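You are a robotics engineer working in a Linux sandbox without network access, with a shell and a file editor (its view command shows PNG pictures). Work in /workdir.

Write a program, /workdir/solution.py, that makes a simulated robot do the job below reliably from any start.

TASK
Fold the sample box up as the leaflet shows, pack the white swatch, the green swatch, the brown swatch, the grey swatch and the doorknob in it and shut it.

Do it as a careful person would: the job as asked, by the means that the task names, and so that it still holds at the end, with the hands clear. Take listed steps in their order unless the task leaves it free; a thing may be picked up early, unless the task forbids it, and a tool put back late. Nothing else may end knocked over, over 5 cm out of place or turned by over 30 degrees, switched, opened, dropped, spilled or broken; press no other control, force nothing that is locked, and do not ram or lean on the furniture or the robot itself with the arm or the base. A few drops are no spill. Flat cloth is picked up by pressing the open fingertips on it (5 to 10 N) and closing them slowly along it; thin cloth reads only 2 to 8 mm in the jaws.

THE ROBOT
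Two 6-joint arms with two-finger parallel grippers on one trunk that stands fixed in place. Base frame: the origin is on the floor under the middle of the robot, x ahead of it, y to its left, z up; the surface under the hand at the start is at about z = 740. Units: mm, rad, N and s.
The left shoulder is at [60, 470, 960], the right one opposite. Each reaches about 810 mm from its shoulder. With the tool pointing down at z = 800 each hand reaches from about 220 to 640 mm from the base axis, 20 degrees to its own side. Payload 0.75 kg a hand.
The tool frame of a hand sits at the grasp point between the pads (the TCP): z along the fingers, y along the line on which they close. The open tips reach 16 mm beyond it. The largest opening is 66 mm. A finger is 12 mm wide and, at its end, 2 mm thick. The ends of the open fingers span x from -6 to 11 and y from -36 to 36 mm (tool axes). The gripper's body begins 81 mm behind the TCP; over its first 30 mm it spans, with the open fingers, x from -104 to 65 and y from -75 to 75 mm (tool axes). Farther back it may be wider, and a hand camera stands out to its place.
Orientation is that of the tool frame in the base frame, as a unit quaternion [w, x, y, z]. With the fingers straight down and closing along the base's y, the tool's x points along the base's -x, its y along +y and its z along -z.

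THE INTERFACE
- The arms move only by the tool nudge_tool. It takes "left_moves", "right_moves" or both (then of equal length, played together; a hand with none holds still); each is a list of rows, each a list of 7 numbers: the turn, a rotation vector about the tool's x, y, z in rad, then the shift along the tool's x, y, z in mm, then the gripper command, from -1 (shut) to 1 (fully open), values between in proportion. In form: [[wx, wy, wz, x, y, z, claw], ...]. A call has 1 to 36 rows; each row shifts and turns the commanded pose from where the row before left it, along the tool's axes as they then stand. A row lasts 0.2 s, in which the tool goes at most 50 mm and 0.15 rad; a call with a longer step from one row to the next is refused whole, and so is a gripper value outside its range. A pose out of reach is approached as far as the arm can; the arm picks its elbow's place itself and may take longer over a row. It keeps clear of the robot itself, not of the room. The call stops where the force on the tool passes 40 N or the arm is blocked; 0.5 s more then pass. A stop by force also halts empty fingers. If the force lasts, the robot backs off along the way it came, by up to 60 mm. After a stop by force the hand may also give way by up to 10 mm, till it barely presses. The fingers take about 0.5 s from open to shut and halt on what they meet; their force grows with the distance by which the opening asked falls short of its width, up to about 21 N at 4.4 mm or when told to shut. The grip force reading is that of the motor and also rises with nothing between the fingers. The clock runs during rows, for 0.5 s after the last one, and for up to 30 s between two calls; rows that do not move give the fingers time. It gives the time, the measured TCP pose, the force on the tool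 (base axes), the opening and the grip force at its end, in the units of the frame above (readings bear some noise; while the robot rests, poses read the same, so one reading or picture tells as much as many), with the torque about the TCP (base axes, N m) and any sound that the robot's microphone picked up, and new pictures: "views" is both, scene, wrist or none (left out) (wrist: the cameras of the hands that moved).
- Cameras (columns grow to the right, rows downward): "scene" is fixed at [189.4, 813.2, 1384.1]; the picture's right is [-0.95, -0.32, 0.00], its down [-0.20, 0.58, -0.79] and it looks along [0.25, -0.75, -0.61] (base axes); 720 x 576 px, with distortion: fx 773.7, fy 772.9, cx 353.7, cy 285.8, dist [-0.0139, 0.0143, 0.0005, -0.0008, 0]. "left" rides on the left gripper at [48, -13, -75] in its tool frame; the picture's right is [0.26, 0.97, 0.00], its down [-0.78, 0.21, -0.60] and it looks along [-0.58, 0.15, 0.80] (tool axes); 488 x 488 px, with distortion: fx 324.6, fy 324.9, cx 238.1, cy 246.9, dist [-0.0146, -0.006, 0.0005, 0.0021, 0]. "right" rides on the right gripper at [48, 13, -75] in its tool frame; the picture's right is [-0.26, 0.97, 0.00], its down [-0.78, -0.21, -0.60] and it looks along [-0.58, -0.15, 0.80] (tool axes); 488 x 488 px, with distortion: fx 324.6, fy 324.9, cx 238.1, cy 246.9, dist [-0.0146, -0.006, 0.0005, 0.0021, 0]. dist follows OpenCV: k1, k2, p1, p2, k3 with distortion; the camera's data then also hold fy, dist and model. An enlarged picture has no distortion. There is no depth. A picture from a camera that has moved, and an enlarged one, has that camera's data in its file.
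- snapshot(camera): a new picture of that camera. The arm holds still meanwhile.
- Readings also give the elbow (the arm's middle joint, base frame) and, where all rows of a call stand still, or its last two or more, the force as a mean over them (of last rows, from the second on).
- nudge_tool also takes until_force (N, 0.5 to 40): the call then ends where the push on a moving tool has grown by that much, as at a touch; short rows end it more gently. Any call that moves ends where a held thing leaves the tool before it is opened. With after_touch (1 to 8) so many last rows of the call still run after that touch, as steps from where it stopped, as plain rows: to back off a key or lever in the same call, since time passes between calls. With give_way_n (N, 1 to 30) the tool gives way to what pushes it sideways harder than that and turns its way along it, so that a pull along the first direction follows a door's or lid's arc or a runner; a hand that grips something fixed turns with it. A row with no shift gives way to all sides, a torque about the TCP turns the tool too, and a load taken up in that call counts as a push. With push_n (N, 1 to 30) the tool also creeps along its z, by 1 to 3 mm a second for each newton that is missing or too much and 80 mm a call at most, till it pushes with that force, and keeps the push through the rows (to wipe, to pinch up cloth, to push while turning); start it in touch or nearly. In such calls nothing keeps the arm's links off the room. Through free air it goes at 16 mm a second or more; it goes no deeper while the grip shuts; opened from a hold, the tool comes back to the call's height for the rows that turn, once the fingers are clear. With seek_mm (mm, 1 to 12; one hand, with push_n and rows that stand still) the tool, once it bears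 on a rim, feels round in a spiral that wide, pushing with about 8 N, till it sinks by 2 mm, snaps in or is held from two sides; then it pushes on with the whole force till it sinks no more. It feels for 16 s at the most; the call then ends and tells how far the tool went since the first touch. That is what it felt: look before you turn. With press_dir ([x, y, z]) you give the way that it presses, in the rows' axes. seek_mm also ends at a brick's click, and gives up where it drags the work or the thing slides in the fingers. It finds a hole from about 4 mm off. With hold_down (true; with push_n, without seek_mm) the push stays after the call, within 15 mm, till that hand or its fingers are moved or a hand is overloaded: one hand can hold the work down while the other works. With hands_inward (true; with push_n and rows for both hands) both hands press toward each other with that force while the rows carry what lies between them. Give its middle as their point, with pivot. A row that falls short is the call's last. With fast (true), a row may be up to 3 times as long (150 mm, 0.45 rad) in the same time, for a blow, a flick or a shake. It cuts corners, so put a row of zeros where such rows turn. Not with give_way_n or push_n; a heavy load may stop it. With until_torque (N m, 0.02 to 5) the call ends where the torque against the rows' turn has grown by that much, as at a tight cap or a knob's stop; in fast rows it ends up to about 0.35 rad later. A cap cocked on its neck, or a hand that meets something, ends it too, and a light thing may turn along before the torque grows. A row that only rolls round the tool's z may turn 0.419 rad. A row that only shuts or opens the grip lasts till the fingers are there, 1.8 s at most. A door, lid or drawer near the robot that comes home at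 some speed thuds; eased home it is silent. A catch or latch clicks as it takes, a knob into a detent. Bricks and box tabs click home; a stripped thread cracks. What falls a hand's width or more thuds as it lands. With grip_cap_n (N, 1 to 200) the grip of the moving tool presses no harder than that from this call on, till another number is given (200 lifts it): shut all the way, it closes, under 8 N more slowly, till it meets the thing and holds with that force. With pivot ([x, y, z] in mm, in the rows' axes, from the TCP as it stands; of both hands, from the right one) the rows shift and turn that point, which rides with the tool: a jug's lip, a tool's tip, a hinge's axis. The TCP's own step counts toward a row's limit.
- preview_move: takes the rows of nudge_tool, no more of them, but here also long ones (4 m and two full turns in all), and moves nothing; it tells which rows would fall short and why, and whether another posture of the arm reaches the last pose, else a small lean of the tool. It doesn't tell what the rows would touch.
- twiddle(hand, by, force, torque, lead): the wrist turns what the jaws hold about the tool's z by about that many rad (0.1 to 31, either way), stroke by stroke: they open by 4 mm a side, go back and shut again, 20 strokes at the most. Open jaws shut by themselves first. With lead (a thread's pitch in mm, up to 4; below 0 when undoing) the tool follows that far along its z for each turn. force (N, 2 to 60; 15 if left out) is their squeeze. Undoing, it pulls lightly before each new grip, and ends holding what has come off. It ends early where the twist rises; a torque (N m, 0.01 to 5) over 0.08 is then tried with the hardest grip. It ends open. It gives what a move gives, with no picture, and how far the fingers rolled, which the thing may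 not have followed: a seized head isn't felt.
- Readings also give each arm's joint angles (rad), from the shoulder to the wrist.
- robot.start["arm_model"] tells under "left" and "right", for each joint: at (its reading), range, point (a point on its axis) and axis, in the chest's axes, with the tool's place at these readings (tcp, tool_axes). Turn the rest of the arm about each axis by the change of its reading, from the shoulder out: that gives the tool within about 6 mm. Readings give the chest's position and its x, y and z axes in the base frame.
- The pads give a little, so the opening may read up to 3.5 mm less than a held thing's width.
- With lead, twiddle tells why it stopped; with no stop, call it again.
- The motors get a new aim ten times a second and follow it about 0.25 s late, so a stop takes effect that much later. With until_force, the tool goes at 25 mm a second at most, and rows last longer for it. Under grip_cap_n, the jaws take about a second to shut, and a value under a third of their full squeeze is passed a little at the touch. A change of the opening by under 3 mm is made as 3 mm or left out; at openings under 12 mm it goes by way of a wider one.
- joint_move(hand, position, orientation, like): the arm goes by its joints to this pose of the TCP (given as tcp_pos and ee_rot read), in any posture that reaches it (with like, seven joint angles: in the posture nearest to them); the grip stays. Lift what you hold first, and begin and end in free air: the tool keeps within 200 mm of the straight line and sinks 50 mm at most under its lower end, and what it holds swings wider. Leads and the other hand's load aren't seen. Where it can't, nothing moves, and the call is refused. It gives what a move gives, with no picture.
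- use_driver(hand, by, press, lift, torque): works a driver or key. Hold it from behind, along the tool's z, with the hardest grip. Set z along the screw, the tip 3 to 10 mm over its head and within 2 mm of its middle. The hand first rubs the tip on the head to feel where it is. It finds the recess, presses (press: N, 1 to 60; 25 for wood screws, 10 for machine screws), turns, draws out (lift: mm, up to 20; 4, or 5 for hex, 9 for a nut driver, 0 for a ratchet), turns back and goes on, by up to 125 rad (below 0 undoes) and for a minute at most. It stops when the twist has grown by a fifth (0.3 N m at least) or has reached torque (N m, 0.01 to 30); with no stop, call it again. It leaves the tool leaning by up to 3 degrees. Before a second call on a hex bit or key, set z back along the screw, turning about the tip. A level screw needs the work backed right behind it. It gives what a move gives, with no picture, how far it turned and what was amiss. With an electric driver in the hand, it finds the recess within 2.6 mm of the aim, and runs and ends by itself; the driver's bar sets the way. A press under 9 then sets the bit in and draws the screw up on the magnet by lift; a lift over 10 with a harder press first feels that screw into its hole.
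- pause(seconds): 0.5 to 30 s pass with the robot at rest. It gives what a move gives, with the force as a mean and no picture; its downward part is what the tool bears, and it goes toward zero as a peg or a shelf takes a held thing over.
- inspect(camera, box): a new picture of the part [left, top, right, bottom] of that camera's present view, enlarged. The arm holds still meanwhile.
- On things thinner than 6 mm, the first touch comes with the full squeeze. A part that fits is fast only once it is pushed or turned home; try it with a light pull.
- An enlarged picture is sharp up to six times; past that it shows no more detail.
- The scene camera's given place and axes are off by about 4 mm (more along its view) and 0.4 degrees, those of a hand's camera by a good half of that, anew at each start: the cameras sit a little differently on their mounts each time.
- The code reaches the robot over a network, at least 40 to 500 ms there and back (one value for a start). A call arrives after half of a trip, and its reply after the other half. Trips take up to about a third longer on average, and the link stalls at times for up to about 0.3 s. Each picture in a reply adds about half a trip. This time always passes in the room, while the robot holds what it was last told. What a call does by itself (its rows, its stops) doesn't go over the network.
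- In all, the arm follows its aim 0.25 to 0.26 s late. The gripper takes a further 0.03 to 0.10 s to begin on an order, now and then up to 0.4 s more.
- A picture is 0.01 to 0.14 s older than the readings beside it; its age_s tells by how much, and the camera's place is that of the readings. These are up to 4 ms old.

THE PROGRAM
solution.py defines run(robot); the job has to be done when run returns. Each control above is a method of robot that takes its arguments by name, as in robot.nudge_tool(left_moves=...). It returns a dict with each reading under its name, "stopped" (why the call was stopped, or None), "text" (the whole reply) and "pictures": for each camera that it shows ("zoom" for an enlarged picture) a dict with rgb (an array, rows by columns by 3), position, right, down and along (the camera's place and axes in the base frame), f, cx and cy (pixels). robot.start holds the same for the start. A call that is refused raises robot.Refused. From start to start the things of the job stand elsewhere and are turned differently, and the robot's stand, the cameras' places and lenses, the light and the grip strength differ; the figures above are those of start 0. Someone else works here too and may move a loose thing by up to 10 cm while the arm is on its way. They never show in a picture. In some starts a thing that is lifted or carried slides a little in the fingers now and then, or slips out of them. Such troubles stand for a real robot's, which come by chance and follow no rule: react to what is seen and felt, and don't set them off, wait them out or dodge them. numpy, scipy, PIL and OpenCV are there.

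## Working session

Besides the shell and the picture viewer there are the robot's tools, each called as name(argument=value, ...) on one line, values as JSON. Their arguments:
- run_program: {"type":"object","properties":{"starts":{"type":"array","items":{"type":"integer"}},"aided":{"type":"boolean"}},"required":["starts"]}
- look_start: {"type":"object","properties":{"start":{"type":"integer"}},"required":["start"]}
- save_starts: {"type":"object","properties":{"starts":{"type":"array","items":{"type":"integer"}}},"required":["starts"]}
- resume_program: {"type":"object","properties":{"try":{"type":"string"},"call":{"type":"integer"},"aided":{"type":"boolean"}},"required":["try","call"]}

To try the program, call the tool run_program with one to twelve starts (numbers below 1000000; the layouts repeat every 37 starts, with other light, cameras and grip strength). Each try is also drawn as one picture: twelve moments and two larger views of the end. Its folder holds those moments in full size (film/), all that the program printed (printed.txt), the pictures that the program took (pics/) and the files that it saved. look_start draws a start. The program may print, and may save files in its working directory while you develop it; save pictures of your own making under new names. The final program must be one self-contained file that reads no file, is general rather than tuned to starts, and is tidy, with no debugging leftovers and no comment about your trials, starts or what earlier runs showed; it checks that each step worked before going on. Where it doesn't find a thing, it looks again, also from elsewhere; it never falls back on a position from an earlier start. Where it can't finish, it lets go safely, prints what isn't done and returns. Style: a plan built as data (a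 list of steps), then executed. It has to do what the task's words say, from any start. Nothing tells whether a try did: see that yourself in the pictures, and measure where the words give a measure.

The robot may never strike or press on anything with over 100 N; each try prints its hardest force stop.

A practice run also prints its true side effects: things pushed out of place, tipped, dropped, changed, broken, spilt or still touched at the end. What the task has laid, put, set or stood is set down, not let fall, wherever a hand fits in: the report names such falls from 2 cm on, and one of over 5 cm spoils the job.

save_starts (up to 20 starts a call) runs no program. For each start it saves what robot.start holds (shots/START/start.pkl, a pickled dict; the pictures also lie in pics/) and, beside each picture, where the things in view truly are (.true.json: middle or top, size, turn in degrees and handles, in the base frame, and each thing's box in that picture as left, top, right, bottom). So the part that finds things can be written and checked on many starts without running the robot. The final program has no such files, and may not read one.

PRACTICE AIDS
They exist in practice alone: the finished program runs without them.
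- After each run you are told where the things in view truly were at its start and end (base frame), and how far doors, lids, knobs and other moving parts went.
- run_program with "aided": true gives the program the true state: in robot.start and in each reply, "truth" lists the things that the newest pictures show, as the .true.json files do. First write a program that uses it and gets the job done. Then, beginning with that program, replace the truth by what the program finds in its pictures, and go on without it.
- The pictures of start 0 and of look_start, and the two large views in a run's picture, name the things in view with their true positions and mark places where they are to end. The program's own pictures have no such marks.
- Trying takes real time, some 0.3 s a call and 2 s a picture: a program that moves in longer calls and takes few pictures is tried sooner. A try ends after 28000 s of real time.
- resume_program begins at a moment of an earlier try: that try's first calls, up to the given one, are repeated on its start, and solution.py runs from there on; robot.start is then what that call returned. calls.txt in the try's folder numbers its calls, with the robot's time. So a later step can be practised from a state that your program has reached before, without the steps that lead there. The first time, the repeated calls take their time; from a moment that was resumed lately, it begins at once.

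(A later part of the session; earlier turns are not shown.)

```bash
cd /workdir && cat src/a_geometry.py src/b_box.py src/c_arm.py
```

```text
"""Folds the sample box, packs the four swatches and the doorknob in it and shuts it.

The job is the list PLAN at the end of this file. Every step looks at the box before it acts and
checks its result; a step that fails lets go, finds the box again and is repeated.

Box frame: origin under the middle of the floor, u away from the robot, v towards the front wall.
Lengths are in mm, forces in N, fold angles and leans in degrees, joint angles in rad.
"""
import itertools
import re
from collections import namedtuple
from contextlib import suppress
from dataclasses import dataclass, replace

import cv2
import numpy as np
from scipy.spatial.distance import cdist
from scipy.spatial.transform import Rotation

DEG = np.pi / 180
TABLE = 740.0
DOWN = np.array([0.0, 0.0, -1.0])
HANDS = ('left', 'right')
OTHER = {'left': 'right', 'right': 'left'}


class Trouble(Exception):
    """A step did not work out."""


# ---------------------------------------------------------------------------- geometry

def rot_x(angle):
    c, s = np.cos(angle), np.sin(angle)
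    return np.array([[1.0, 0, 0], [0, c, -s], [0, s, c]])


def rot_y(angle):
    c, s = np.cos(angle), np.sin(angle)
    return np.array([[c, 0, s], [0, 1.0, 0], [-s, 0, c]])


def rot_z(angle):
    c, s = np.cos(angle), np.sin(angle)
    return np.array([[c, -s, 0], [s, c, 0], [0, 0, 1.0]])


def rot(vector):
    return cv2.Rodrigues(np.asarray(vector, float))[0]


def rotvec(matrix):
    return Rotation.from_matrix(matrix).as_rotvec()


def norm(vector):
    return np.linalg.norm(vector, axis=-1)


def unit(vector):
    return np.asarray(vector, float) / norm(vector)


def turned(degrees):
    """The complex factor that turns a point y + iz of a cross-section."""
    return np.exp(1j * DEG * degrees)


def wrap(angle, period=2 * np.pi):
    return (angle + period / 2) % period - period / 2


def pose(axes=np.eye(3), at=(0, 0, 0)):
    frame = np.eye(4)
    frame[:3, :3], frame[:3, 3] = axes, at
    return frame


def inverse(frame):
    return pose(frame[:3, :3].T, -frame[:3, :3].T @ frame[:3, 3])


def place(frame, points):
    return np.asarray(points, float) @ frame[:3, :3].T + frame[:3, 3]


def from_twist(twist):
    return pose(rot(twist[:3]), twist[3:6])


def twist(start, end):
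    """The turn and the shift from one frame to another, in the first one's axes."""
    step = inverse(start) @ end
    return np.r_[rotvec(step[:3, :3]), step[:3, 3]]


def between(start, end, part):
    return start @ from_twist(twist(start, end) * part)


def moved(frame, shift):
    return pose(frame[:3, :3], frame[:3, 3] + shift)


def raised(frame, height):
    return moved(frame, [0, 0, height])


def backed(frame, distance):
    return moved(frame, -distance * frame[:3, 2])


def aim(z, x):
    """Axes with this z, and with their x as near to the given one as can be."""
    z = unit(z)
    x = unit(x - z * np.dot(x, z))
    return np.column_stack([x, np.cross(z, x), z])


def on_table(spot):
    """The frame of something that lies at (x, y, yaw)."""
    return pose(rot_z(spot[2]), [spot[0], spot[1], TABLE])


# ---------------------------------------------------------------------------- the box

CARD = 3.0
Panel = namedtuple('Panel', 'parent outward crease outline')


def blank_panels():
    """The blank's panels: what each hangs on, where its crease runs, and its outline when flat."""
    def both_sides(half):
        return np.vstack([half, np.array(half[::-1]) * [-1, 1]])

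    tabs = [(42, 199.6), (44, 202.7), (74, 202.7), (76, 199.6)]
    panels = {
        'floor': Panel(None, None, 0, both_sides([(106.5, 91.5), (106.5, -91.5)])),
        'front': Panel('floor', (0, 1), 91.5, both_sides([(107.5, 142.7), (107.5, 91.5)])),
        'top': Panel('front', (0, 1), 142.7, both_sides([(103.8, 149.5), (103.8, 142.7)])),
        'inner': Panel('top', (0, 1), 149.5, both_sides(tabs + [(100.8, 199.6), (103.5, 149.5)])),
        'back': Panel('floor', (0, -1), 91.5, both_sides([(107.5, -91.5), (107.5, -142.6)])),
        'lid': Panel('back', (0, -1), 142.6, both_sides([(102, -142.6), (102, -315.3)])),
        'tuck': Panel('lid', (0, -1), 315.3, both_sides([(96, -315.3), (85, -358)])),
    }
    side = np.array([(106.5, 88.2), (157.5, 88.2), (157.5, -88.2), (106.5, -88.2)])
    front_ear = np.array([(109.7, 88.2), (109.7, 149.3), (145.6, 149.3), (155.5, 129.5), (155.5, 88.2)])
    back_ear = np.array([(109.7, -88.2), (109.7, -147), (146, -147), (155.5, -127), (155.5, -88.2)])
    wing = np.array([(102, -147), (110, -149.5), (122.7, -158.3), (135.3, -176.2), (144.5, -195),
                     (144.5, -293), (102, -308)])
    for name, sign in (('near', -1), ('far', 1)):
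        panels[f'{name} side'] = Panel('floor', (sign, 0), 106.5, side * [sign, 1])
        panels[f'{name} front ear'] = Panel(f'{name} side', (0, 1), 88.2, front_ear * [sign, 1])
        panels[f'{name} back ear'] = Panel(f'{name} side', (0, -1), 88.2, back_ear * [sign, 1])
        panels[f'{name} wing'] = Panel('lid', (sign, 0), 102, wing * [sign, 1])
    return panels


def hinge_frame(panel):
    """x runs along the crease, y out along the flat flap, z off its inner face."""
    y = np.array([*panel.outward, 0.0])
    axes = np.column_stack([np.cross(y, [0, 0, 1]), y, [0, 0, 1]])
    return pose(axes, y * panel.crease + [0, 0, CARD / 2])


def inside(outline, point):
    return cv2.pointPolygonTest(outline.astype('f4'), tuple(map(float, point)), True)


def face_points(outline, spacing=14):
    """A grid of points that covers a panel."""
    axes = [np.linspace(lo + 1, hi - 1, int((hi - lo) / spacing) + 2)
            for lo, hi in zip(outline.min(0), outline.max(0))]
    return np.array([(*p, CARD / 2) for p in itertools.product(*axes) if inside(outline, p) > -2])


def edge_points(name, spacing=6):
    """Rows of (u, v, direction u, direction v, tolerance) along a panel's edges."""
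    outline, rows = PANELS[name].outline, []
    for start, end in zip(outline, np.roll(outline, -1, 0)):
        length, along = norm(end - start), unit(end - start)
        count = int((length - 4) / spacing)
        for k in range(count):
            point = start + along * (2 + (k + 0.5) * (length - 4) / count)
            creased = any(inside(p.outline, point) > -0.5 for n, p in PANELS.items() if n != name)
            rows.append([*point, *along, 1.2 if creased else 0.4])
    return np.array(rows)


def hangs_on(name, flap):
    return name is not None and (name == flap or hangs_on(PANELS[name].parent, flap))


PANELS = blank_panels()
HINGES = {name: hinge_frame(panel) for name, panel in PANELS.items() if panel.parent}
FACES = {name: face_points(panel.outline) for name, panel in PANELS.items()}
EDGES = {name: edge_points(name) for name in PANELS}
LINEAGE = np.array([[hangs_on(name, flap) for flap in HINGES] for name in PANELS])


@dataclass
class Box:
    """The box at a spot (x, y, yaw), with the angle of each fold."""
    spot: np.ndarray
    folds: dict

    @property
    def frame(self):
        return on_table(self.spot)

    def folded(self, folds):
        return Box(self.spot, {**self.folds, **folds})

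    def crease(self, name):
        """The frame of a flap's crease, with y along the flap as it would lie unfolded."""
        return self.panel(PANELS[name].parent) @ HINGES[name]

    def flap(self, name):
        """The frame of a flap's crease, with y along the flap as it stands."""
        return self.crease(name) @ pose(rot_x(self.folds.get(name, 0) * DEG))

    def panel(self, name):
        """The frame that takes a panel's points on the flat blank to where they are now."""
        return self.frame if name == 'floor' else self.flap(name) @ inverse(HINGES[name])

    def points(self, skip=()):
        return np.vstack([place(self.panel(n), face) for n, face in FACES.items() if n not in skip])


# ---------------------------------------------------------------------------- the arms

SHOULDER = {'left': np.array([60.0, 470, 960]), 'right': np.array([60.0, -470, 960])}
JOINT_SIGN = {'left': np.array([-1, 1, 1, -1, 1, -1.0]), 'right': np.ones(6)}
JOINT_MIN = np.array([-3.054, -1.815, 0.035, -3.054, -1.8326, -3.054])
JOINT_MAX = np.array([3.054, 1.2217, 3.1067, 3.054, 2.199, 3.054])
JOINT_STIFFNESS = np.array([110e3, 280e3, 300e3, 80e3, 80e3, 20e3])
UPPER_ARM, FOREARM, HAND_LENGTH, ELBOW_BEND = 305.86, 300.0, 199.74, 0.196
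TIP, TIP_CENTRE = 15.5, 3.7
OPEN = 66.0
FINGER = np.array([(-31, 6, -53), (-3, 0, TIP), (9, 0, TIP), (23, 6, -52), (23, 25, -52),
                   (20, 23, -35), (9, 3, TIP), (-3, 3, TIP), (-24, 23, -35), (-31, 25, -53)])
FINGERTIP = np.array([(-5.1, 0.6, 0.5), (-1.3, -0.2, 16), (8.8, -0.1, 16), (13.2, 5.5, -1)])


def chain(hand, q):
    """The tool's frame, and a point and the axis of each joint."""
    base = rot_z(q[0])
    shoulder = SHOULDER[hand]
    elbow = shoulder + base @ rot_y(q[1] + ELBOW_BEND)[:, 2] * UPPER_ARM
    fore = base @ rot_y(q[1] + q[2])
    wrist = elbow + fore[:, 2] * FOREARM
    rolled = fore @ rot_z(q[3])
    axes = rolled @ rot_y(q[4]) @ rot_z(q[5])
    return (pose(axes, wrist + axes[:, 2] * HAND_LENGTH),
            np.array([shoulder, shoulder, elbow, wrist, wrist, wrist]),
            np.array([base[:, 2], base[:, 1], base[:, 1], fore[:, 2], rolled[:, 1], axes[:, 2]]))


def forward(hand, q):
    return chain(hand, q)[0]


def jacobian(hand, q):
    tool, points, axes = chain(hand, q)
    return np.vstack([np.cross(axes, tool[:3, 3] - points).T, axes.T])


def solve_joints(hand, tool):
    """The joint angles, elbow up and wrist bent down, that give a tool frame; None if out of reach."""
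    wrist = tool[:3, 3] - tool[:3, 2] * HAND_LENGTH - SHOULDER[hand]
    span = norm(wrist)
    if span > UPPER_ARM + FOREARM - 0.5:
        return None
    heading, slope = np.arctan2(wrist[1], wrist[0]), np.arctan2(norm(wrist[:2]), wrist[2])
    upper = slope - np.arccos((UPPER_ARM ** 2 + span ** 2 - FOREARM ** 2) / (2 * UPPER_ARM * span))
    fore = slope + np.arccos((FOREARM ** 2 + span ** 2 - UPPER_ARM ** 2) / (2 * FOREARM * span))
    rest = (rot_z(heading) @ rot_y(fore)).T @ tool[:3, :3]
    return np.array([heading, upper - ELBOW_BEND, fore - upper + ELBOW_BEND,
                     np.arctan2(rest[1, 2], rest[0, 2]), np.arccos(np.clip(rest[2, 2], -1, 1)),
                     np.arctan2(rest[2, 1], -rest[2, 0])])


def droop(hand, q):
    """How far each joint hangs under the arm's weight, and the friction that this load adds."""
    tool, points, axes = chain(hand, q)
    upper, fore = unit(points[2] - points[1]), unit(points[3] - points[2])
    upper_x, fore_x = np.cross(axes[1], upper), np.cross(axes[4], fore)
    x, z = tool[:3, 0], tool[:3, 2]
    levers = np.array([
        0 * z, -1.155 * upper - 0.294 * upper_x - 0.413 * fore - 0.076 * fore_x - 0.2 * z - 0.037 * x,
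        -0.255 * fore + 0.216 * fore_x - 0.071 * z + 0.196 * x, -0.424 * z + 0.06 * x,
        -0.084 * z - 0.039 * x, -0.257 * x])
    friction = 1.188 * (np.cross(0.5 * upper + 0.3 * fore, axes[1])[2] - 0.6)
    return np.cross(levers, axes)[:, 2] * DEG, np.array([0, friction, 0, 0, 0, 0]) * DEG


def read_tool(reply, hand):
    w, x, y, z = reply[f'{hand}_ee_rot']
    return pose(Rotation.from_quat([x, y, z, w]).as_matrix(), reply[f'{hand}_tcp_pos'])


def read_joints(reply, hand):
    """The joint readings, refined by the more finely read tool pose."""
    q = np.delete(np.array(reply[f'{hand}_joint angles']), 2) * JOINT_SIGN[hand]
    read, model = read_tool(reply, hand), forward(hand, q)
    miss = np.r_[read[:3, 3] - model[:3, 3], rotvec(read[:3, :3] @ model[:3, :3].T)]
    weight = np.array([0.015] * 3 + [1] * 3)
    system = np.vstack([jacobian(hand, q) * weight[:, None], np.eye(6)])
    return q + np.linalg.lstsq(system, np.r_[miss * weight, np.zeros(6)], rcond=None)[0]


def camera_frame(picture):
    return pose(np.column_stack([picture[k] for k in ('right', 'down', 'along')]), picture['position'])


@dataclass
class Way:
    """A waypoint: the tool's true frame, the opening, and the force that the hand leans with.

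    A frame or an opening of None stays as it is. It takes steps of at most `step`, `rows` at least.
    """
    tool: np.ndarray = None
    width: float = None
    force: np.ndarray = (0, 0, 0)
    step: float = None
    rows: int = 1


class Arm:
    """One soft arm: turns true tool frames into rows, allowing for its errors, droop and friction.

    `error` holds the joints' offsets and gains, the shift of the base, and the turn and shift of
    the camera on its mount. Pictures refine it; `learn` refines the friction from the readings.
    """
    SPREAD = np.r_[np.array([2, 1.2, 1.2, 4, 2, 4]) * DEG, [0.004] * 6, [1.0] * 3,
                   [0.2 * DEG] * 3, [1.7, 1.7, 3.0]]
    BIAS_SPREAD = np.array([0.09, 0.09, 0.14, 0.18, 0.16, 0.2]) * DEG
    PIVOT = np.array([380, 0, 850.0])

    def __init__(self, hand, reply, error):
        self.hand, self.error = hand, error
        self.middle = np.array([0.9 * JOINT_SIGN[hand][0], 0.4, 1.6, 0, 1.1, 0])
        self.mount = inverse(read_tool(reply, hand)) @ camera_frame(reply['pictures'][hand])
        self.q = read_joints(reply, hand)
        self.target, self.leaning, self.sent = self.q.copy(), self.q.copy(), self.q.copy()
        self.command = forward(hand, self.q + droop(hand, self.q)[0])
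        self.width, self.force = OPEN, np.zeros(3)
        self.play = np.array([0.29, 0.79, 0.46, 0.14, 0.11, 0.31]) * DEG
        self.lead, self.bias = np.zeros(6), np.zeros(6)
        play_spread = np.array([0.05, 0.08, 0.06, 0.04, 0.03, 0.06]) * DEG
        self.doubt = np.diag(np.r_[[3.0] * 3, [0.4 * DEG] * 3, play_spread, self.BIAS_SPREAD] ** 2)

    def tool(self, q=None, error=None):
        """The true tool frame at these joint readings."""
        q, error = self.q if q is None else q, self.error if error is None else error
        return moved(forward(self.hand, q + error[:6] + error[6:12] * (q - self.middle)), error[12:15])

    def camera(self, q, error):
        return self.tool(q, error) @ self.mount @ from_twist(error[15:])

    def goal(self):
        return self.tool(self.target)

    def joints(self, tool):
        """The joint readings at which the tool truly has this frame; None if there are none."""
        q = solve_joints(self.hand, moved(tool, -self.error[12:15]))
        if q is None:
            return None
        q = (q - self.error[:6] + self.error[6:12] * self.middle) / (1 + self.error[6:12])
        return q if (q > JOINT_MIN + 0.01).all() and (q < JOINT_MAX - 0.01).all() else None

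    def schedule(self, ways, step):
        """One (joints, opening, force) for each row on the way through the waypoints."""
        plan, last, q = [], Way(self.goal(), self.width, self.force), self.target
        for way in ways:
            way = replace(way, tool=last.tool if way.tool is None else way.tool,
                          width=last.width if way.width is None else way.width,
                          force=np.array(way.force, float))
            span, size = twist(last.tool, way.tool), way.step or step
            count = max(way.rows, norm(span[3:]) / size, norm(span[:3]) / min(0.115, size / 100))
            for part in np.linspace(0, 1, int(np.ceil(count)) + 1)[1:]:
                before, q = q, self.joints(last.tool @ from_twist(span * part))
                if q is None or np.abs(q - before).max() > 1.2:
                    raise Trouble(f'the {self.hand} arm cannot follow its path')
                plan.append((q, last.width + (way.width - last.width) * part,
                             last.force + (way.force - last.force) * part))
            last = way
        return plan

    def rows_to(self, q, width, force):
        """Rows that aim past the joints' droop and friction, and lean on the tips with the force."""
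        self.target, self.width, self.force = q, width, force
        wrench = np.r_[force, np.cross(forward(self.hand, q)[:3, 2] * TIP, force)]
        q = q + jacobian(self.hand, q).T @ wrench / JOINT_STIFFNESS
        self.lead = np.clip(self.lead + (q - self.leaning) / (0.04 * DEG), -1, 1)
        self.leaning = q
        sag, friction = droop(self.hand, q)
        share = np.interp(norm(force), [5, 18], [1, 0.5])
        self.sent = q + sag + (self.play + friction) * self.lead * share + self.bias
        start, self.command = self.command, forward(self.hand, self.sent)
        span = twist(start, self.command)
        count = int(max(norm(span[:3]) / 0.145, norm(span[3:]) / 48)) + 1
        stages = [start @ from_twist(span * part) for part in np.linspace(0, 1, count + 1)]
        claw = float(np.clip(2 * width / OPEN - 1, -1, 1))
        return [[*map(float, twist(a, b)), claw] for a, b in zip(stages, stages[1:])]

    def set_off(self):
        """Joints that rest short of their aim have to be led that way."""
        short = self.leaning - self.q
        self.lead = np.clip(self.lead + short * (np.abs(short) > 0.1 * DEG) / (0.04 * DEG), -1, 1)

    def stopped(self, commanded):
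        """A stop has put the commanded pose where the arm was."""
        self.command, self.leaning, self.lead = forward(self.hand, commanded), self.q.copy(), np.zeros(6)
        self.doubt[:6, :6] += np.diag([4.0] * 3 + [0.6 * DEG] * 3) ** 2

    def learn(self, before, free):
        """Kalman step on the command's offset, the joints' play and a local bias, after a move."""
        keep = np.exp(-norm(self.q - before) / 0.7)
        fade = np.r_[np.ones(12), [keep] * 6]
        drift = np.r_[np.array([0.3] * 3 + [0.04 * DEG] * 3) ** 2 * (1 - keep), np.zeros(6),
                      self.BIAS_SPREAD ** 2 * (1 - keep ** 2)]
        self.bias = self.bias * keep
        self.doubt = self.doubt * np.outer(fade, fade) + np.diag(drift)
        slid = (np.abs(self.lead) > 0.99) & ((self.q - before) * self.lead > 0.25 * DEG)
        if not free or not slid.any():
            return
        sag, friction = droop(self.hand, self.q)
        offset, weight = np.eye(6), np.array([1, 1, 1, 200, 200, 200])[:, None]
        offset[:3, 3:] = np.cross(np.eye(3), self.command[:3, 3] - self.PIVOT).T
        by_offset = -np.linalg.pinv(jacobian(self.hand, self.q) * weight, 1e-2) @ (offset * weight)
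        model = np.c_[by_offset, np.diag(self.lead), np.eye(6)][slid]
        miss = (self.sent - self.q - sag - (self.play + friction) * self.lead - self.bias)[slid]
        noise = np.eye(slid.sum()) * (0.08 * DEG) ** 2
        gain = self.doubt @ model.T @ np.linalg.inv(model @ self.doubt @ model.T + noise)
        change = gain @ miss
        self.doubt = self.doubt - gain @ model @ self.doubt
        turn = rot(change[3:6])
        self.command = pose(turn, self.PIVOT + change[:3] - turn @ self.PIVOT) @ self.command
        self.play, self.bias = self.play + change[6:12], self.bias + change[12:]
```

```bash
cd /workdir && cat src/d_sight.py src/d_things.py
```

```text
# ---------------------------------------------------------------------------- seeing the box

class Shot:
    """A picture without its distortion, with the joint readings of the arm that took it."""

    def __init__(self, name, picture, q=None):
        self.name, self.q, self.given = name, q, camera_frame(picture)
        self.focal = np.array([picture['f'], picture.get('fy', picture['f'])])
        self.centre = np.array([picture['cx'], picture['cy']])
        lens = np.vstack([np.c_[np.diag(self.focal), self.centre], [0, 0, 1]])
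        rgb = np.asarray(picture['rgb'])
        maps = cv2.initUndistortRectifyMap(lens, np.array(picture.get('dist', [0.0] * 5), float), None,
                                           lens, rgb.shape[1::-1], cv2.CV_32FC1)
        self.rgb = cv2.remap(rgb.astype('f4'), *maps, cv2.INTER_LINEAR, borderMode=cv2.BORDER_REPLICATE)
        soft = cv2.GaussianBlur(self.rgb, (0, 0), 0.8)
        self.redness = (soft[..., 0] - soft[..., 1]) / (soft.sum(-1) + 20)

    def pixels(self, seen):
        """Where points, given in the camera's frame, lie in the picture."""
        return seen[..., :2] / np.maximum(seen[..., 2:], 1) * self.focal + self.centre

    def slopes(self, blur=1.0):
        """The gradients, to the right and downward, of the colours' logarithms with their hue stressed."""
        soft = np.log(cv2.GaussianBlur(self.rgb, (0, 0), blur) + 8)
        soft = 3 * soft - 2 * soft.mean(2, keepdims=True)
        return cv2.Sobel(soft, cv2.CV_32F, 1, 0) / 8, cv2.Sobel(soft, cv2.CV_32F, 0, 1) / 8


def sample(image, pixels, outside=np.nan):
    rows = pixels.reshape(len(pixels), -1, 2).astype('f4')
    values = cv2.remap(image, rows, None, cv2.INTER_LINEAR, borderValue=[outside] * 3)
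    return values.reshape(pixels.shape[:-1] + image.shape[2:])


def contrast(shot, slopes, points, directions):
    """How each colour changes across edges, given in the camera's frame."""
    pixels = shot.pixels(points)
    along = shot.pixels(points + directions) - pixels
    along /= norm(along)[..., None] + 1e-9
    return sample(slopes[0], pixels, 0) * along[..., 1:] - sample(slopes[1], pixels, 0) * along[..., :1]


def climb(score, centre, spans, rounds=3, count=7):
    """The best place of a score on ever finer grids, and the score there."""
    grid = np.array(list(itertools.product(np.linspace(-1, 1, count), repeat=len(spans)))) * spans
    for _ in range(rounds):
        scores = score(centre + grid)
        centre, grid = centre + grid[scores.argmax()], grid * 2.4 / (count - 1)
    return centre, scores.max()


def clip_near(polygon, depth=15):
    """The part of a polygon that lies in front of the camera."""
    kept = []
    for a, b in zip(polygon, np.roll(polygon, -1, 0)):
        if a[2] >= depth:
            kept.append(a)
        if (a[2] - depth) * (b[2] - depth) < 0:
            kept.append(a + (b - a) * (depth - a[2]) / (b[2] - a[2]))
    return np.array(kept)


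def outline_of(box, shot, camera):
    """The box's mask in a picture, and points on its outline with their outward normals there."""
    mask, parts = np.zeros(shot.redness.shape, 'u1'), []
    for index, (name, panel) in enumerate(PANELS.items()):
        frame = inverse(camera) @ box.panel(name)
        for height in (0, CARD):
            face = place(frame, np.c_[panel.outline, np.full(len(panel.outline), height)])
            face = face if face[:, 2].min() > 15 else clip_near(face)
            if len(face):
                cv2.fillPoly(mask, [np.round(shot.pixels(face) * 8).astype('i4')], 1, shift=3)
        edges = EDGES[name]
        parts.append(np.c_[edges[:, :2] @ frame[:3, :2].T + frame[:3, 3], edges[:, 2:4] @ frame[:3, :2].T,
                           np.tile([*frame[:3, 2] * CARD, index], (len(edges), 1)), edges[:, 4]])
    rows = np.vstack(parts)
    rows = rows[rows[:, 2] > 30]
    along = shot.pixels(rows[:, :3] + rows[:, 3:6]) - shot.pixels(rows[:, :3])
    normal = along[:, ::-1] * [-1, 1] / (norm(along)[:, None] + 1e-9)
    rows, normal = np.vstack([rows, rows]), np.vstack([normal, -normal])
    inner, outer = rows[:, :3], rows[:, :3] + rows[:, 6:9]
    farther = ((shot.pixels(outer) - shot.pixels(inner)) * normal).sum(1) > 0
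    points = np.where(farther[:, None], outer, inner)
    beyond = shot.pixels(points)[:, None] + normal[:, None] * np.array([2, 4, 6.5])[:, None]
    bare = (sample(mask.astype('f4'), beyond) < 0.3).all(1)
    bare &= np.tile(norm(along) * inner[:len(along), 2] > 0.15 * shot.focal[0], 2)
    return mask > 0, points[bare], normal[bare], rows[bare, 9].astype(int), rows[bare, 10]


def find_edges(cardness, pixels, normal, reach):
    """How far along each normal the card gives way to the table; NaN where it does not."""
    steps = np.arange(-np.ceil(reach.max()) - 6, np.ceil(reach.max()) + 6.01, 0.5)
    values = sample(cardness, pixels[:, None] + normal[:, None] * steps[:, None])

    def at(offset):
        return values[:, 12 + offset:values.shape[1] - 12 + offset]

    steps = steps[12:-12]
    drop = np.nan_to_num(at(-2) - at(2))
    fits = (at(-5) + at(-8) + at(-11) > 1.1) & (at(5) + at(8) + at(11) < -1.1)
    score = drop * (fits & (np.abs(steps) <= reach[:, None]))
    best = np.argmax(score * (1 - 0.4 * np.abs(steps) / reach[:, None]), 1)
    near = np.clip(best[:, None] + np.arange(-3, 4), 0, len(steps) - 1)
    weight = np.take_along_axis(drop, near, 1)
    weight = np.maximum(weight - 0.5 * weight.max(1, keepdims=True), 0) + 1e-9
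    found = score[np.arange(len(best)), best] > 0.35
    return np.where(found, (steps[near] * weight).sum(1) / weight.sum(1), np.nan)


def edge_slopes(box, shot, camera, points, normal, owners):
    """How each outline point moves along its normal with the camera, the box's spot and each fold."""
    lens = normal * shot.focal / points[:, 2:]
    slope = np.c_[lens, -(lens * points[:, :2]).sum(1) / points[:, 2]]
    pull, where = slope @ camera[:3, :3].T, place(camera, points)
    creases = np.array([box.crease(name) for name in HINGES])
    swing = np.cross(where[:, None] - creases[:, :3, 3], pull[:, None])
    return np.c_[np.cross(slope, points), -slope, pull[:, :2],
                 np.cross(where - box.frame[:3, 3], pull)[:, 2],
                 (swing * creases[:, :3, 0]).sum(2) * LINEAGE[owners] * DEG]


Fit = namedtuple('Fit', 'guess change doubt cover matched wrong mask')


class Belief:
    """A Gaussian estimate of the arms' and the scene camera's errors, the box's spot and its folds.

    Each picture refines all of them together, from the outline of the card against the table.
    """
    SLOT = {'left': slice(0, 21), 'right': slice(21, 42), 'scene': slice(42, 48)}
    SPOT = slice(48, 51)
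    FOLD = {name: 51 + k for k, name in enumerate(HINGES)}
    SPREAD = np.r_[Arm.SPREAD, Arm.SPREAD, [0.4 * DEG] * 3, 4, 4, 7, 60, 60, 20 * DEG, [0.2] * len(HINGES)]
    SHAKE = np.r_[[0.07 * DEG] * 3, [0.35] * 3, np.zeros(3 + len(HINGES))]

    def __init__(self, reply):
        self.mean = np.zeros(len(self.SPREAD))
        self.mean[self.SPOT] = 420, 50, 0
        self.doubt = np.diag(self.SPREAD ** 2)
        self.arms = {hand: Arm(hand, reply, self.mean[self.SLOT[hand]]) for hand in HANDS}
        self.grey, self.gauged = dict.fromkeys(self.SLOT, 0.0), False

    def box(self, change=None):
        state = self.mean[self.SPOT.start:] + (0 if change is None else change)
        return Box(state[:3], dict(zip(HINGES, state[3:])))

    def camera(self, shot, change=0):
        error = self.mean[self.SLOT[shot.name]] + change
        if shot.name == 'scene':
            return shot.given @ from_twist(error)
        return self.arms[shot.name].camera(shot.q, error)

    def cardness(self, shot):
        """1 for card, -1 for table and 0 for what is grey."""
        return (shot.redness - self.grey[shot.name]) / 0.037

    def expect(self, name, angle, spread):
        index = self.FOLD[name]
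        self.mean[index], self.doubt[index], self.doubt[:, index] = angle, 0, 0
        self.doubt[index, index] = spread ** 2

    def spread(self, index):
        return np.sqrt(self.doubt[index, index])

    def forget(self):
        self.doubt = np.diag(self.SPREAD ** 2)

    def loosen(self, shift, turn, fold=1.2):
        """The box may have slid and turned this much, and its raised flaps have moved."""
        bent = np.abs(self.mean[self.SPOT.stop:]) > 3
        self.doubt += np.diag(np.r_[np.zeros(self.SPOT.start), shift, shift, turn * DEG, bent * fold] ** 2)

    def search(self, shot, shift, turn):
        """The change of the box's spot, within these bounds, with which it covers the most card."""
        box, to_camera = self.box(), inverse(self.camera(shot))
        points = place(inverse(box.frame), box.points())[::2]
        votes = cv2.GaussianBlur(np.nan_to_num(np.clip(self.cardness(shot), -1, 1)), (0, 0), 2)
        best = np.zeros(3)
        for step, turn_step in ((14, 5 * DEG), (4, 1.5 * DEG)):
            line = np.arange(-np.ceil(shift / step), np.ceil(shift / step) + 1) * step
            shifts = best[:2] + np.array(list(itertools.product(line, line)))
            count, trials = np.ceil(turn * DEG / turn_step), []
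            for yaw in best[2] + np.arange(-count, count + 1) * turn_step:
                seen = place(to_camera @ on_table(box.spot + [0, 0, yaw]), points)
                seen = seen + (shifts @ to_camera[:3, :2].T)[:, None]
                depth = np.maximum(seen[..., 2], 60)
                score = (sample(votes, shot.pixels(seen), 0) / depth ** 2).sum(1)
                trials.append((score.max(), *shifts[score.argmax()], yaw))
            best, shift, turn = np.array(max(trials)[1:]), step, turn_step / DEG
        return best

    def sensitivity(self, shot):
        """How the state moves what a picture depends on: its camera, the box's spot and the folds."""
        slot, camera = self.SLOT[shot.name], self.camera(shot)
        matrix = np.eye(len(self.mean))[self.SPOT.start - 6:]
        matrix[:6] = 0
        matrix[:6, slot] = np.transpose([twist(camera, self.camera(shot, 1e-5 * nudge)) / 1e-5
                                         for nudge in np.eye(slot.stop - slot.start)])
        return matrix

    def fit(self, shot, prior, guess, spot):
        """Gauss-Newton fit of the box's outline to a picture, for a guessed change of the folds."""
        cardness, inverse_prior, doubt = self.cardness(shot), np.linalg.inv(prior), prior
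        change, offset = np.r_[np.zeros(6), spot, 0 * guess], np.r_[np.zeros(3), guess]
        for widest in (40, 30, 22, 15, 10, 7, 5, 4, 3):
            camera, box = self.camera(shot) @ from_twist(change), self.box(change[6:] + offset)
            mask, points, normal, owners, tolerance = outline_of(box, shot, camera)
            if len(points) < 8:
                return Fit(guess, change, prior, -np.inf, 0, 0, mask)
            slopes = edge_slopes(box, shot, camera, points, normal, owners)
            noise = np.hypot(0.7, tolerance * shot.focal[0] / points[:, 2])
            reach = np.clip(3 * np.sqrt(((slopes @ prior) * slopes).sum(1)), 3, widest) + noise
            miss = find_edges(cardness, shot.pixels(points), normal, reach)
            found, miss, step = np.isfinite(miss), np.nan_to_num(miss), np.zeros(len(change))
            for _ in range(4):
                scale = np.maximum(reach / 4, noise)
                weight = found / (1 + ((miss - slopes @ step) / scale) ** 2) / (1.5 * scale) ** 2
                doubt = np.linalg.inv(slopes.T @ (slopes * weight[:, None]) + inverse_prior)
                step = doubt @ (slopes.T @ (weight * miss) - inverse_prior @ change)
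            change = change + step
        matched = found & (np.abs(miss - slopes @ step) < 2 * noise)
        across = shot.pixels(points)[:, None] + normal[:, None] * (noise[:, None, None] + 3) * [[-1], [1]]
        sides = sample(cardness, across)
        wrong = ~matched & ((sides < -0.5).all(1) | (sides > 0.5).all(1))
        cover = np.nansum(np.clip(cardness[mask], -1, 1)) - 60 * change @ inverse_prior @ change
        return Fit(guess, change, doubt, cover - 400 * guess.any(), matched.sum(), wrong.sum(), mask)

    def see(self, shot, guesses=(), search=None):
        """Takes in a picture if the box's outline fits it. True if it does, None if too little shows.

        `guesses` are other sets of fold angles that may hold; `search` is a (shift, turn) within
        which the box is looked for first.
        """
        matrix = self.sensitivity(shot)
        prior = matrix @ self.doubt @ matrix.T + np.diag(self.SHAKE ** 2)
        spots, folds = [np.zeros(3)] + ([self.search(shot, *search)] if search else []), self.box().folds
        changes = [np.array([guess.get(name, now) - now for name, now in folds.items()]) for guess in ({}, *guesses)]
        fit = max((self.fit(shot, prior, change, spot) for spot in spots for change in changes),
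                  key=lambda fit: fit.cover)
        if fit.matched < max(45 if search else 18, 4 * fit.wrong):
            return False if fit.wrong > 8 else None
        self.mean[self.SPOT.stop:] += fit.guess
        gain = self.doubt @ matrix.T @ np.linalg.inv(prior)
        self.mean += gain @ fit.change
        self.doubt -= gain @ (prior - fit.doubt) @ gain.T
        self.doubt = (self.doubt + self.doubt.T) / 2
        self.learn_colours(shot, fit.mask)
        return True

    def see_fingertips(self, hand, shots):
        """Finds how a hand's camera sits on its mount, from its open fingers in some pictures."""
        to_camera, parts = inverse(self.arms[hand].mount), np.linspace(0.1, 0.9, 8)[:, None, None]
        corners = np.array([place(to_camera, (FINGERTIP + [0, OPEN / 2, 0]) * [1, side, 1]) for side in (-1, 1)])
        starts, edges = corners[:, :-1].reshape(-1, 3), np.diff(corners, axis=1).reshape(-1, 3)
        points, directions = (starts + edges * parts).reshape(-1, 3), np.tile(edges / 15, (len(parts), 1))
        slopes = [shot.slopes() for shot in shots]

        def score(shifts):
            return sum(np.sqrt(norm(contrast(shot, slope, points - shifts[:, None], directions))).mean(1)
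                       for shot, slope in zip(shots, slopes))

        shift = climb(score, np.zeros(3), [6.5, 6.5, 11], count=15)[0]
        matrix, end = np.zeros((3, len(self.mean))), self.SLOT[hand].stop
        matrix[:, end - 6:end] = np.c_[np.cross(np.eye(3), points.mean(0)).T, np.eye(3)]
        gain = self.doubt @ matrix.T @ np.linalg.inv(matrix @ self.doubt @ matrix.T + np.diag([0.1, 0.1, 0.5]))
        self.mean += gain @ (shift - matrix @ self.mean)
        self.doubt -= gain @ matrix @ self.doubt

    def learn_colours(self, shot, mask):
        cardness = self.cardness(shot)
        around = cv2.dilate(mask.astype('u1'), np.ones((41, 41))) > mask
        card, table = shot.redness[mask & (cardness > 0.3)], shot.redness[around & (cardness < -0.3)]
        if min(len(card), len(table)) > 3000:
            middle = (np.median(card) + np.median(table)) / 2
            self.grey[shot.name] += 0.5 * (middle - self.grey[shot.name])



# ---------------------------------------------------------------------------- seeing the things

KNOB = 'doorknob'
THINGS = ('white swatch', 'green swatch', 'brown swatch', 'grey swatch', KNOB)
SWATCH_SIZE, KNOB_RADIUS, KNOB_WAIST = np.array([75.0, 50, 18]), 16.0, 7.0
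LABEL = np.array([(x, y, 18.0) for x in (14, 19, 24, 29) for y in (-19, -14)])
CLEARNESS = dict(zip(THINGS, (0.12, 0.08, 0.11, 0.11, 0.13)))
Thing = namedtuple('Thing', 'name spot score in_box')


def ring(radius, count):
    turns = np.arange(count) * 2 * np.pi / count
    return np.c_[np.cos(turns), np.sin(turns), np.zeros(count)] * radius


def swatch_rim(margin=0):
    """Points along the four sides of a swatch's top, as (side, point, xyz)."""
    corners = np.array([(1, 1, 2), (-1, 1, 2), (-1, -1, 2), (1, -1, 2)]) * (SWATCH_SIZE / 2 + [margin, margin, 0])
    parts = np.linspace(0.12, 0.88, 8)[:, None]
    return np.array([a + (b - a) * parts for a, b in zip(corners, np.roll(corners, -1, 0))])


def knob_rim(margin=0):
    return ring(KNOB_RADIUS + margin, 24).reshape(6, 4, 3) + [0, 0, KNOB_WAIST]


def rim_of(name):
    return knob_rim if name == KNOB else swatch_rim


def footprint(name, spot, margin=0):
    return place(on_table(spot), rim_of(name)(margin).reshape(-1, 3))[:, :2]


def grid(low, high, step):
    """Spots (x, y, 0) that cover a rectangle."""
    x, y = np.meshgrid(*[np.arange(lo, hi + 1, step) for lo, hi in zip(low, high)])
    return np.c_[x.ravel(), y.ravel(), np.zeros(x.size)]


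class Sighting:
    """What one picture shows of the things that lie on the table, or on the box's floor."""

    def __init__(self, belief, shot, in_box=False):
        camera, self.box = belief.camera(shot), belief.box()
        self.shot, self.in_box, self.to_camera = shot, in_box, inverse(raised(camera, -CARD * in_box))
        scale = shot.focal[0] / (camera[2, 3] - TABLE)
        self.rough, self.fine = max(2.2, 2.4 * scale), max(0.9, 0.6 * scale)
        self.slopes = {blur: shot.slopes(blur) for blur in (self.rough, self.fine)}
        self.cardness, card = belief.cardness(shot), outline_of(self.box, shot, camera)[0]
        self.oddness = np.abs(self.cardness - 1.1) if in_box else self.cardness + 1
        self.oddness[card != in_box] = np.nan

    def seen(self, spots, points):
        """The points of a shape, laid at each of some spots (x, y, yaw), in the camera's frame."""
        spots = np.atleast_2d(spots)
        turned = (points[..., 0] + 1j * points[..., 1]).ravel() * np.exp(1j * spots[:, 2:])
        heights = np.broadcast_to(points[..., 2].ravel() + TABLE, turned.shape)
        return place(self.to_camera, np.dstack([turned.real + spots[:, :1], turned.imag + spots[:, 1:2], heights]))

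    def under(self, image, spots, points):
        return sample(image, self.shot.pixels(self.seen(spots, points)))

    def sharpness(self, spots, shape, blur):
        """How clearly all sides of a shape stand out at each spot."""
        points = self.seen(spots, shape)
        ahead = self.seen(spots, shape + np.gradient(shape, axis=1) / 10)
        sides = contrast(self.shot, self.slopes[blur], points, ahead - points).reshape(-1, *shape.shape)
        return np.exp(np.log(np.minimum(norm(sides.mean(2)) * blur, 0.25) + 1e-3).mean(1))

    def settle(self, rim, spot, reach=5):
        """The spot, near a given one, at which a rim stands out best, and how clearly it does."""
        spans = [reach, reach, 7 * DEG * (rim is swatch_rim)]
        return climb(lambda trial: self.sharpness(trial, rim(), self.fine), spot, spans, count=4 + 3 * (reach // 5))

    def name_at(self, rim, spot):
        """Tells the things apart by hue and grain; the green one from the table by its label."""
        top = np.vstack([rim(margin) for margin in ((-5, -12, -19) if rim is swatch_rim else (-3, -6, -10))])
        hues, light = self.under(self.cardness, spot, top), np.log(self.under(self.shot.rgb, spot, top).sum(2) + 8)
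        if np.isnan(hues).mean() > 0.3:
            return None
        hue, grain = np.nanmedian(hues), np.nanmedian(np.abs(light - np.nanmedian(light)))
        if rim is knob_rim:
            return KNOB if hue > 1.5 else None
        if hue < -0.6:
            labels = [self.under(self.cardness, spot, LABEL * [side, side, 1]).mean() for side in (-1, 1)]
            return None if np.max(labels) < hue + 0.5 else 'green swatch'
        return 'brown swatch' if hue > 1.2 else 'grey swatch' if grain > 0.04 else 'white swatch'

    def thing(self, seeds, rim):
        """The thing with this rim that lies in full view near some seeds, or None."""
        turns = np.arange(0, np.pi, 10 * DEG) if rim is swatch_rim else [0]
        spots = np.array([(x, y, turn) for x, y in seeds[:, :2] for turn in turns])
        rough = spots[np.argsort(self.sharpness(spots, rim(), self.rough))[-5:]]
        spot, score = max((self.settle(rim, start) for start in rough), key=lambda found: found[1])
        name, around = self.name_at(rim, spot), self.under(self.oddness, spot, rim(20))
        alone = self.in_box or (around < 0.7).sum() > max(0.7 * np.isfinite(around).sum(), 10)
        whole = np.isfinite(self.under(self.cardness, spot, rim(1))).mean() > 0.93
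        found = name and alone and whole and score > CLEARNESS[name]
        return Thing(name, spot, score, self.in_box) if found else None

    def confirm(self, name, spot):
        """The thing, if it lies about where it is expected; part of it may be hidden."""
        spot, score = self.settle(rim_of(name), spot, 10)
        found = score > 0.7 * CLEARNESS[name] and self.name_at(rim_of(name), spot) == name
        return Thing(name, spot, score, self.in_box) if found else None

    def things(self, low=(195, -690), high=(760, 690)):
        """The clearest thing of each name that lies in full view within these bounds."""
        spots, found = grid(low, high, 5), {}
        odd = (self.under(self.oddness, spots, ring(4, 4) + [0, 0, 15]) > 0.55).sum(1) >= 3
        marks = spots[odd]
        if len(marks) and not self.in_box:
            around = self.under(self.oddness, marks, ring(62, 24))
            marks = marks[((around < 0.55).sum(1) >= 8) & ((around > 0.55).sum(1) <= 11)]
        while len(marks):
            cluster = norm(marks - marks[np.argmax((cdist(marks, marks) < 25).sum(1))]) < 35
            seeds = spots[cdist(spots, marks[cluster][::2]).min(1) < 22]
            thing = self.thing(seeds, swatch_rim) or self.thing(seeds, knob_rim)
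            if thing:
                local = np.abs(place(inverse(on_table(thing.spot)), marks)[:, :2])
                cluster |= (local < np.abs(rim_of(thing.name)(16)).max((0, 1))[:2]).all(1)
                found[thing.name] = max(thing, found.get(thing.name, thing), key=lambda t: t.score)
            marks = marks[~cluster]
        return found
```

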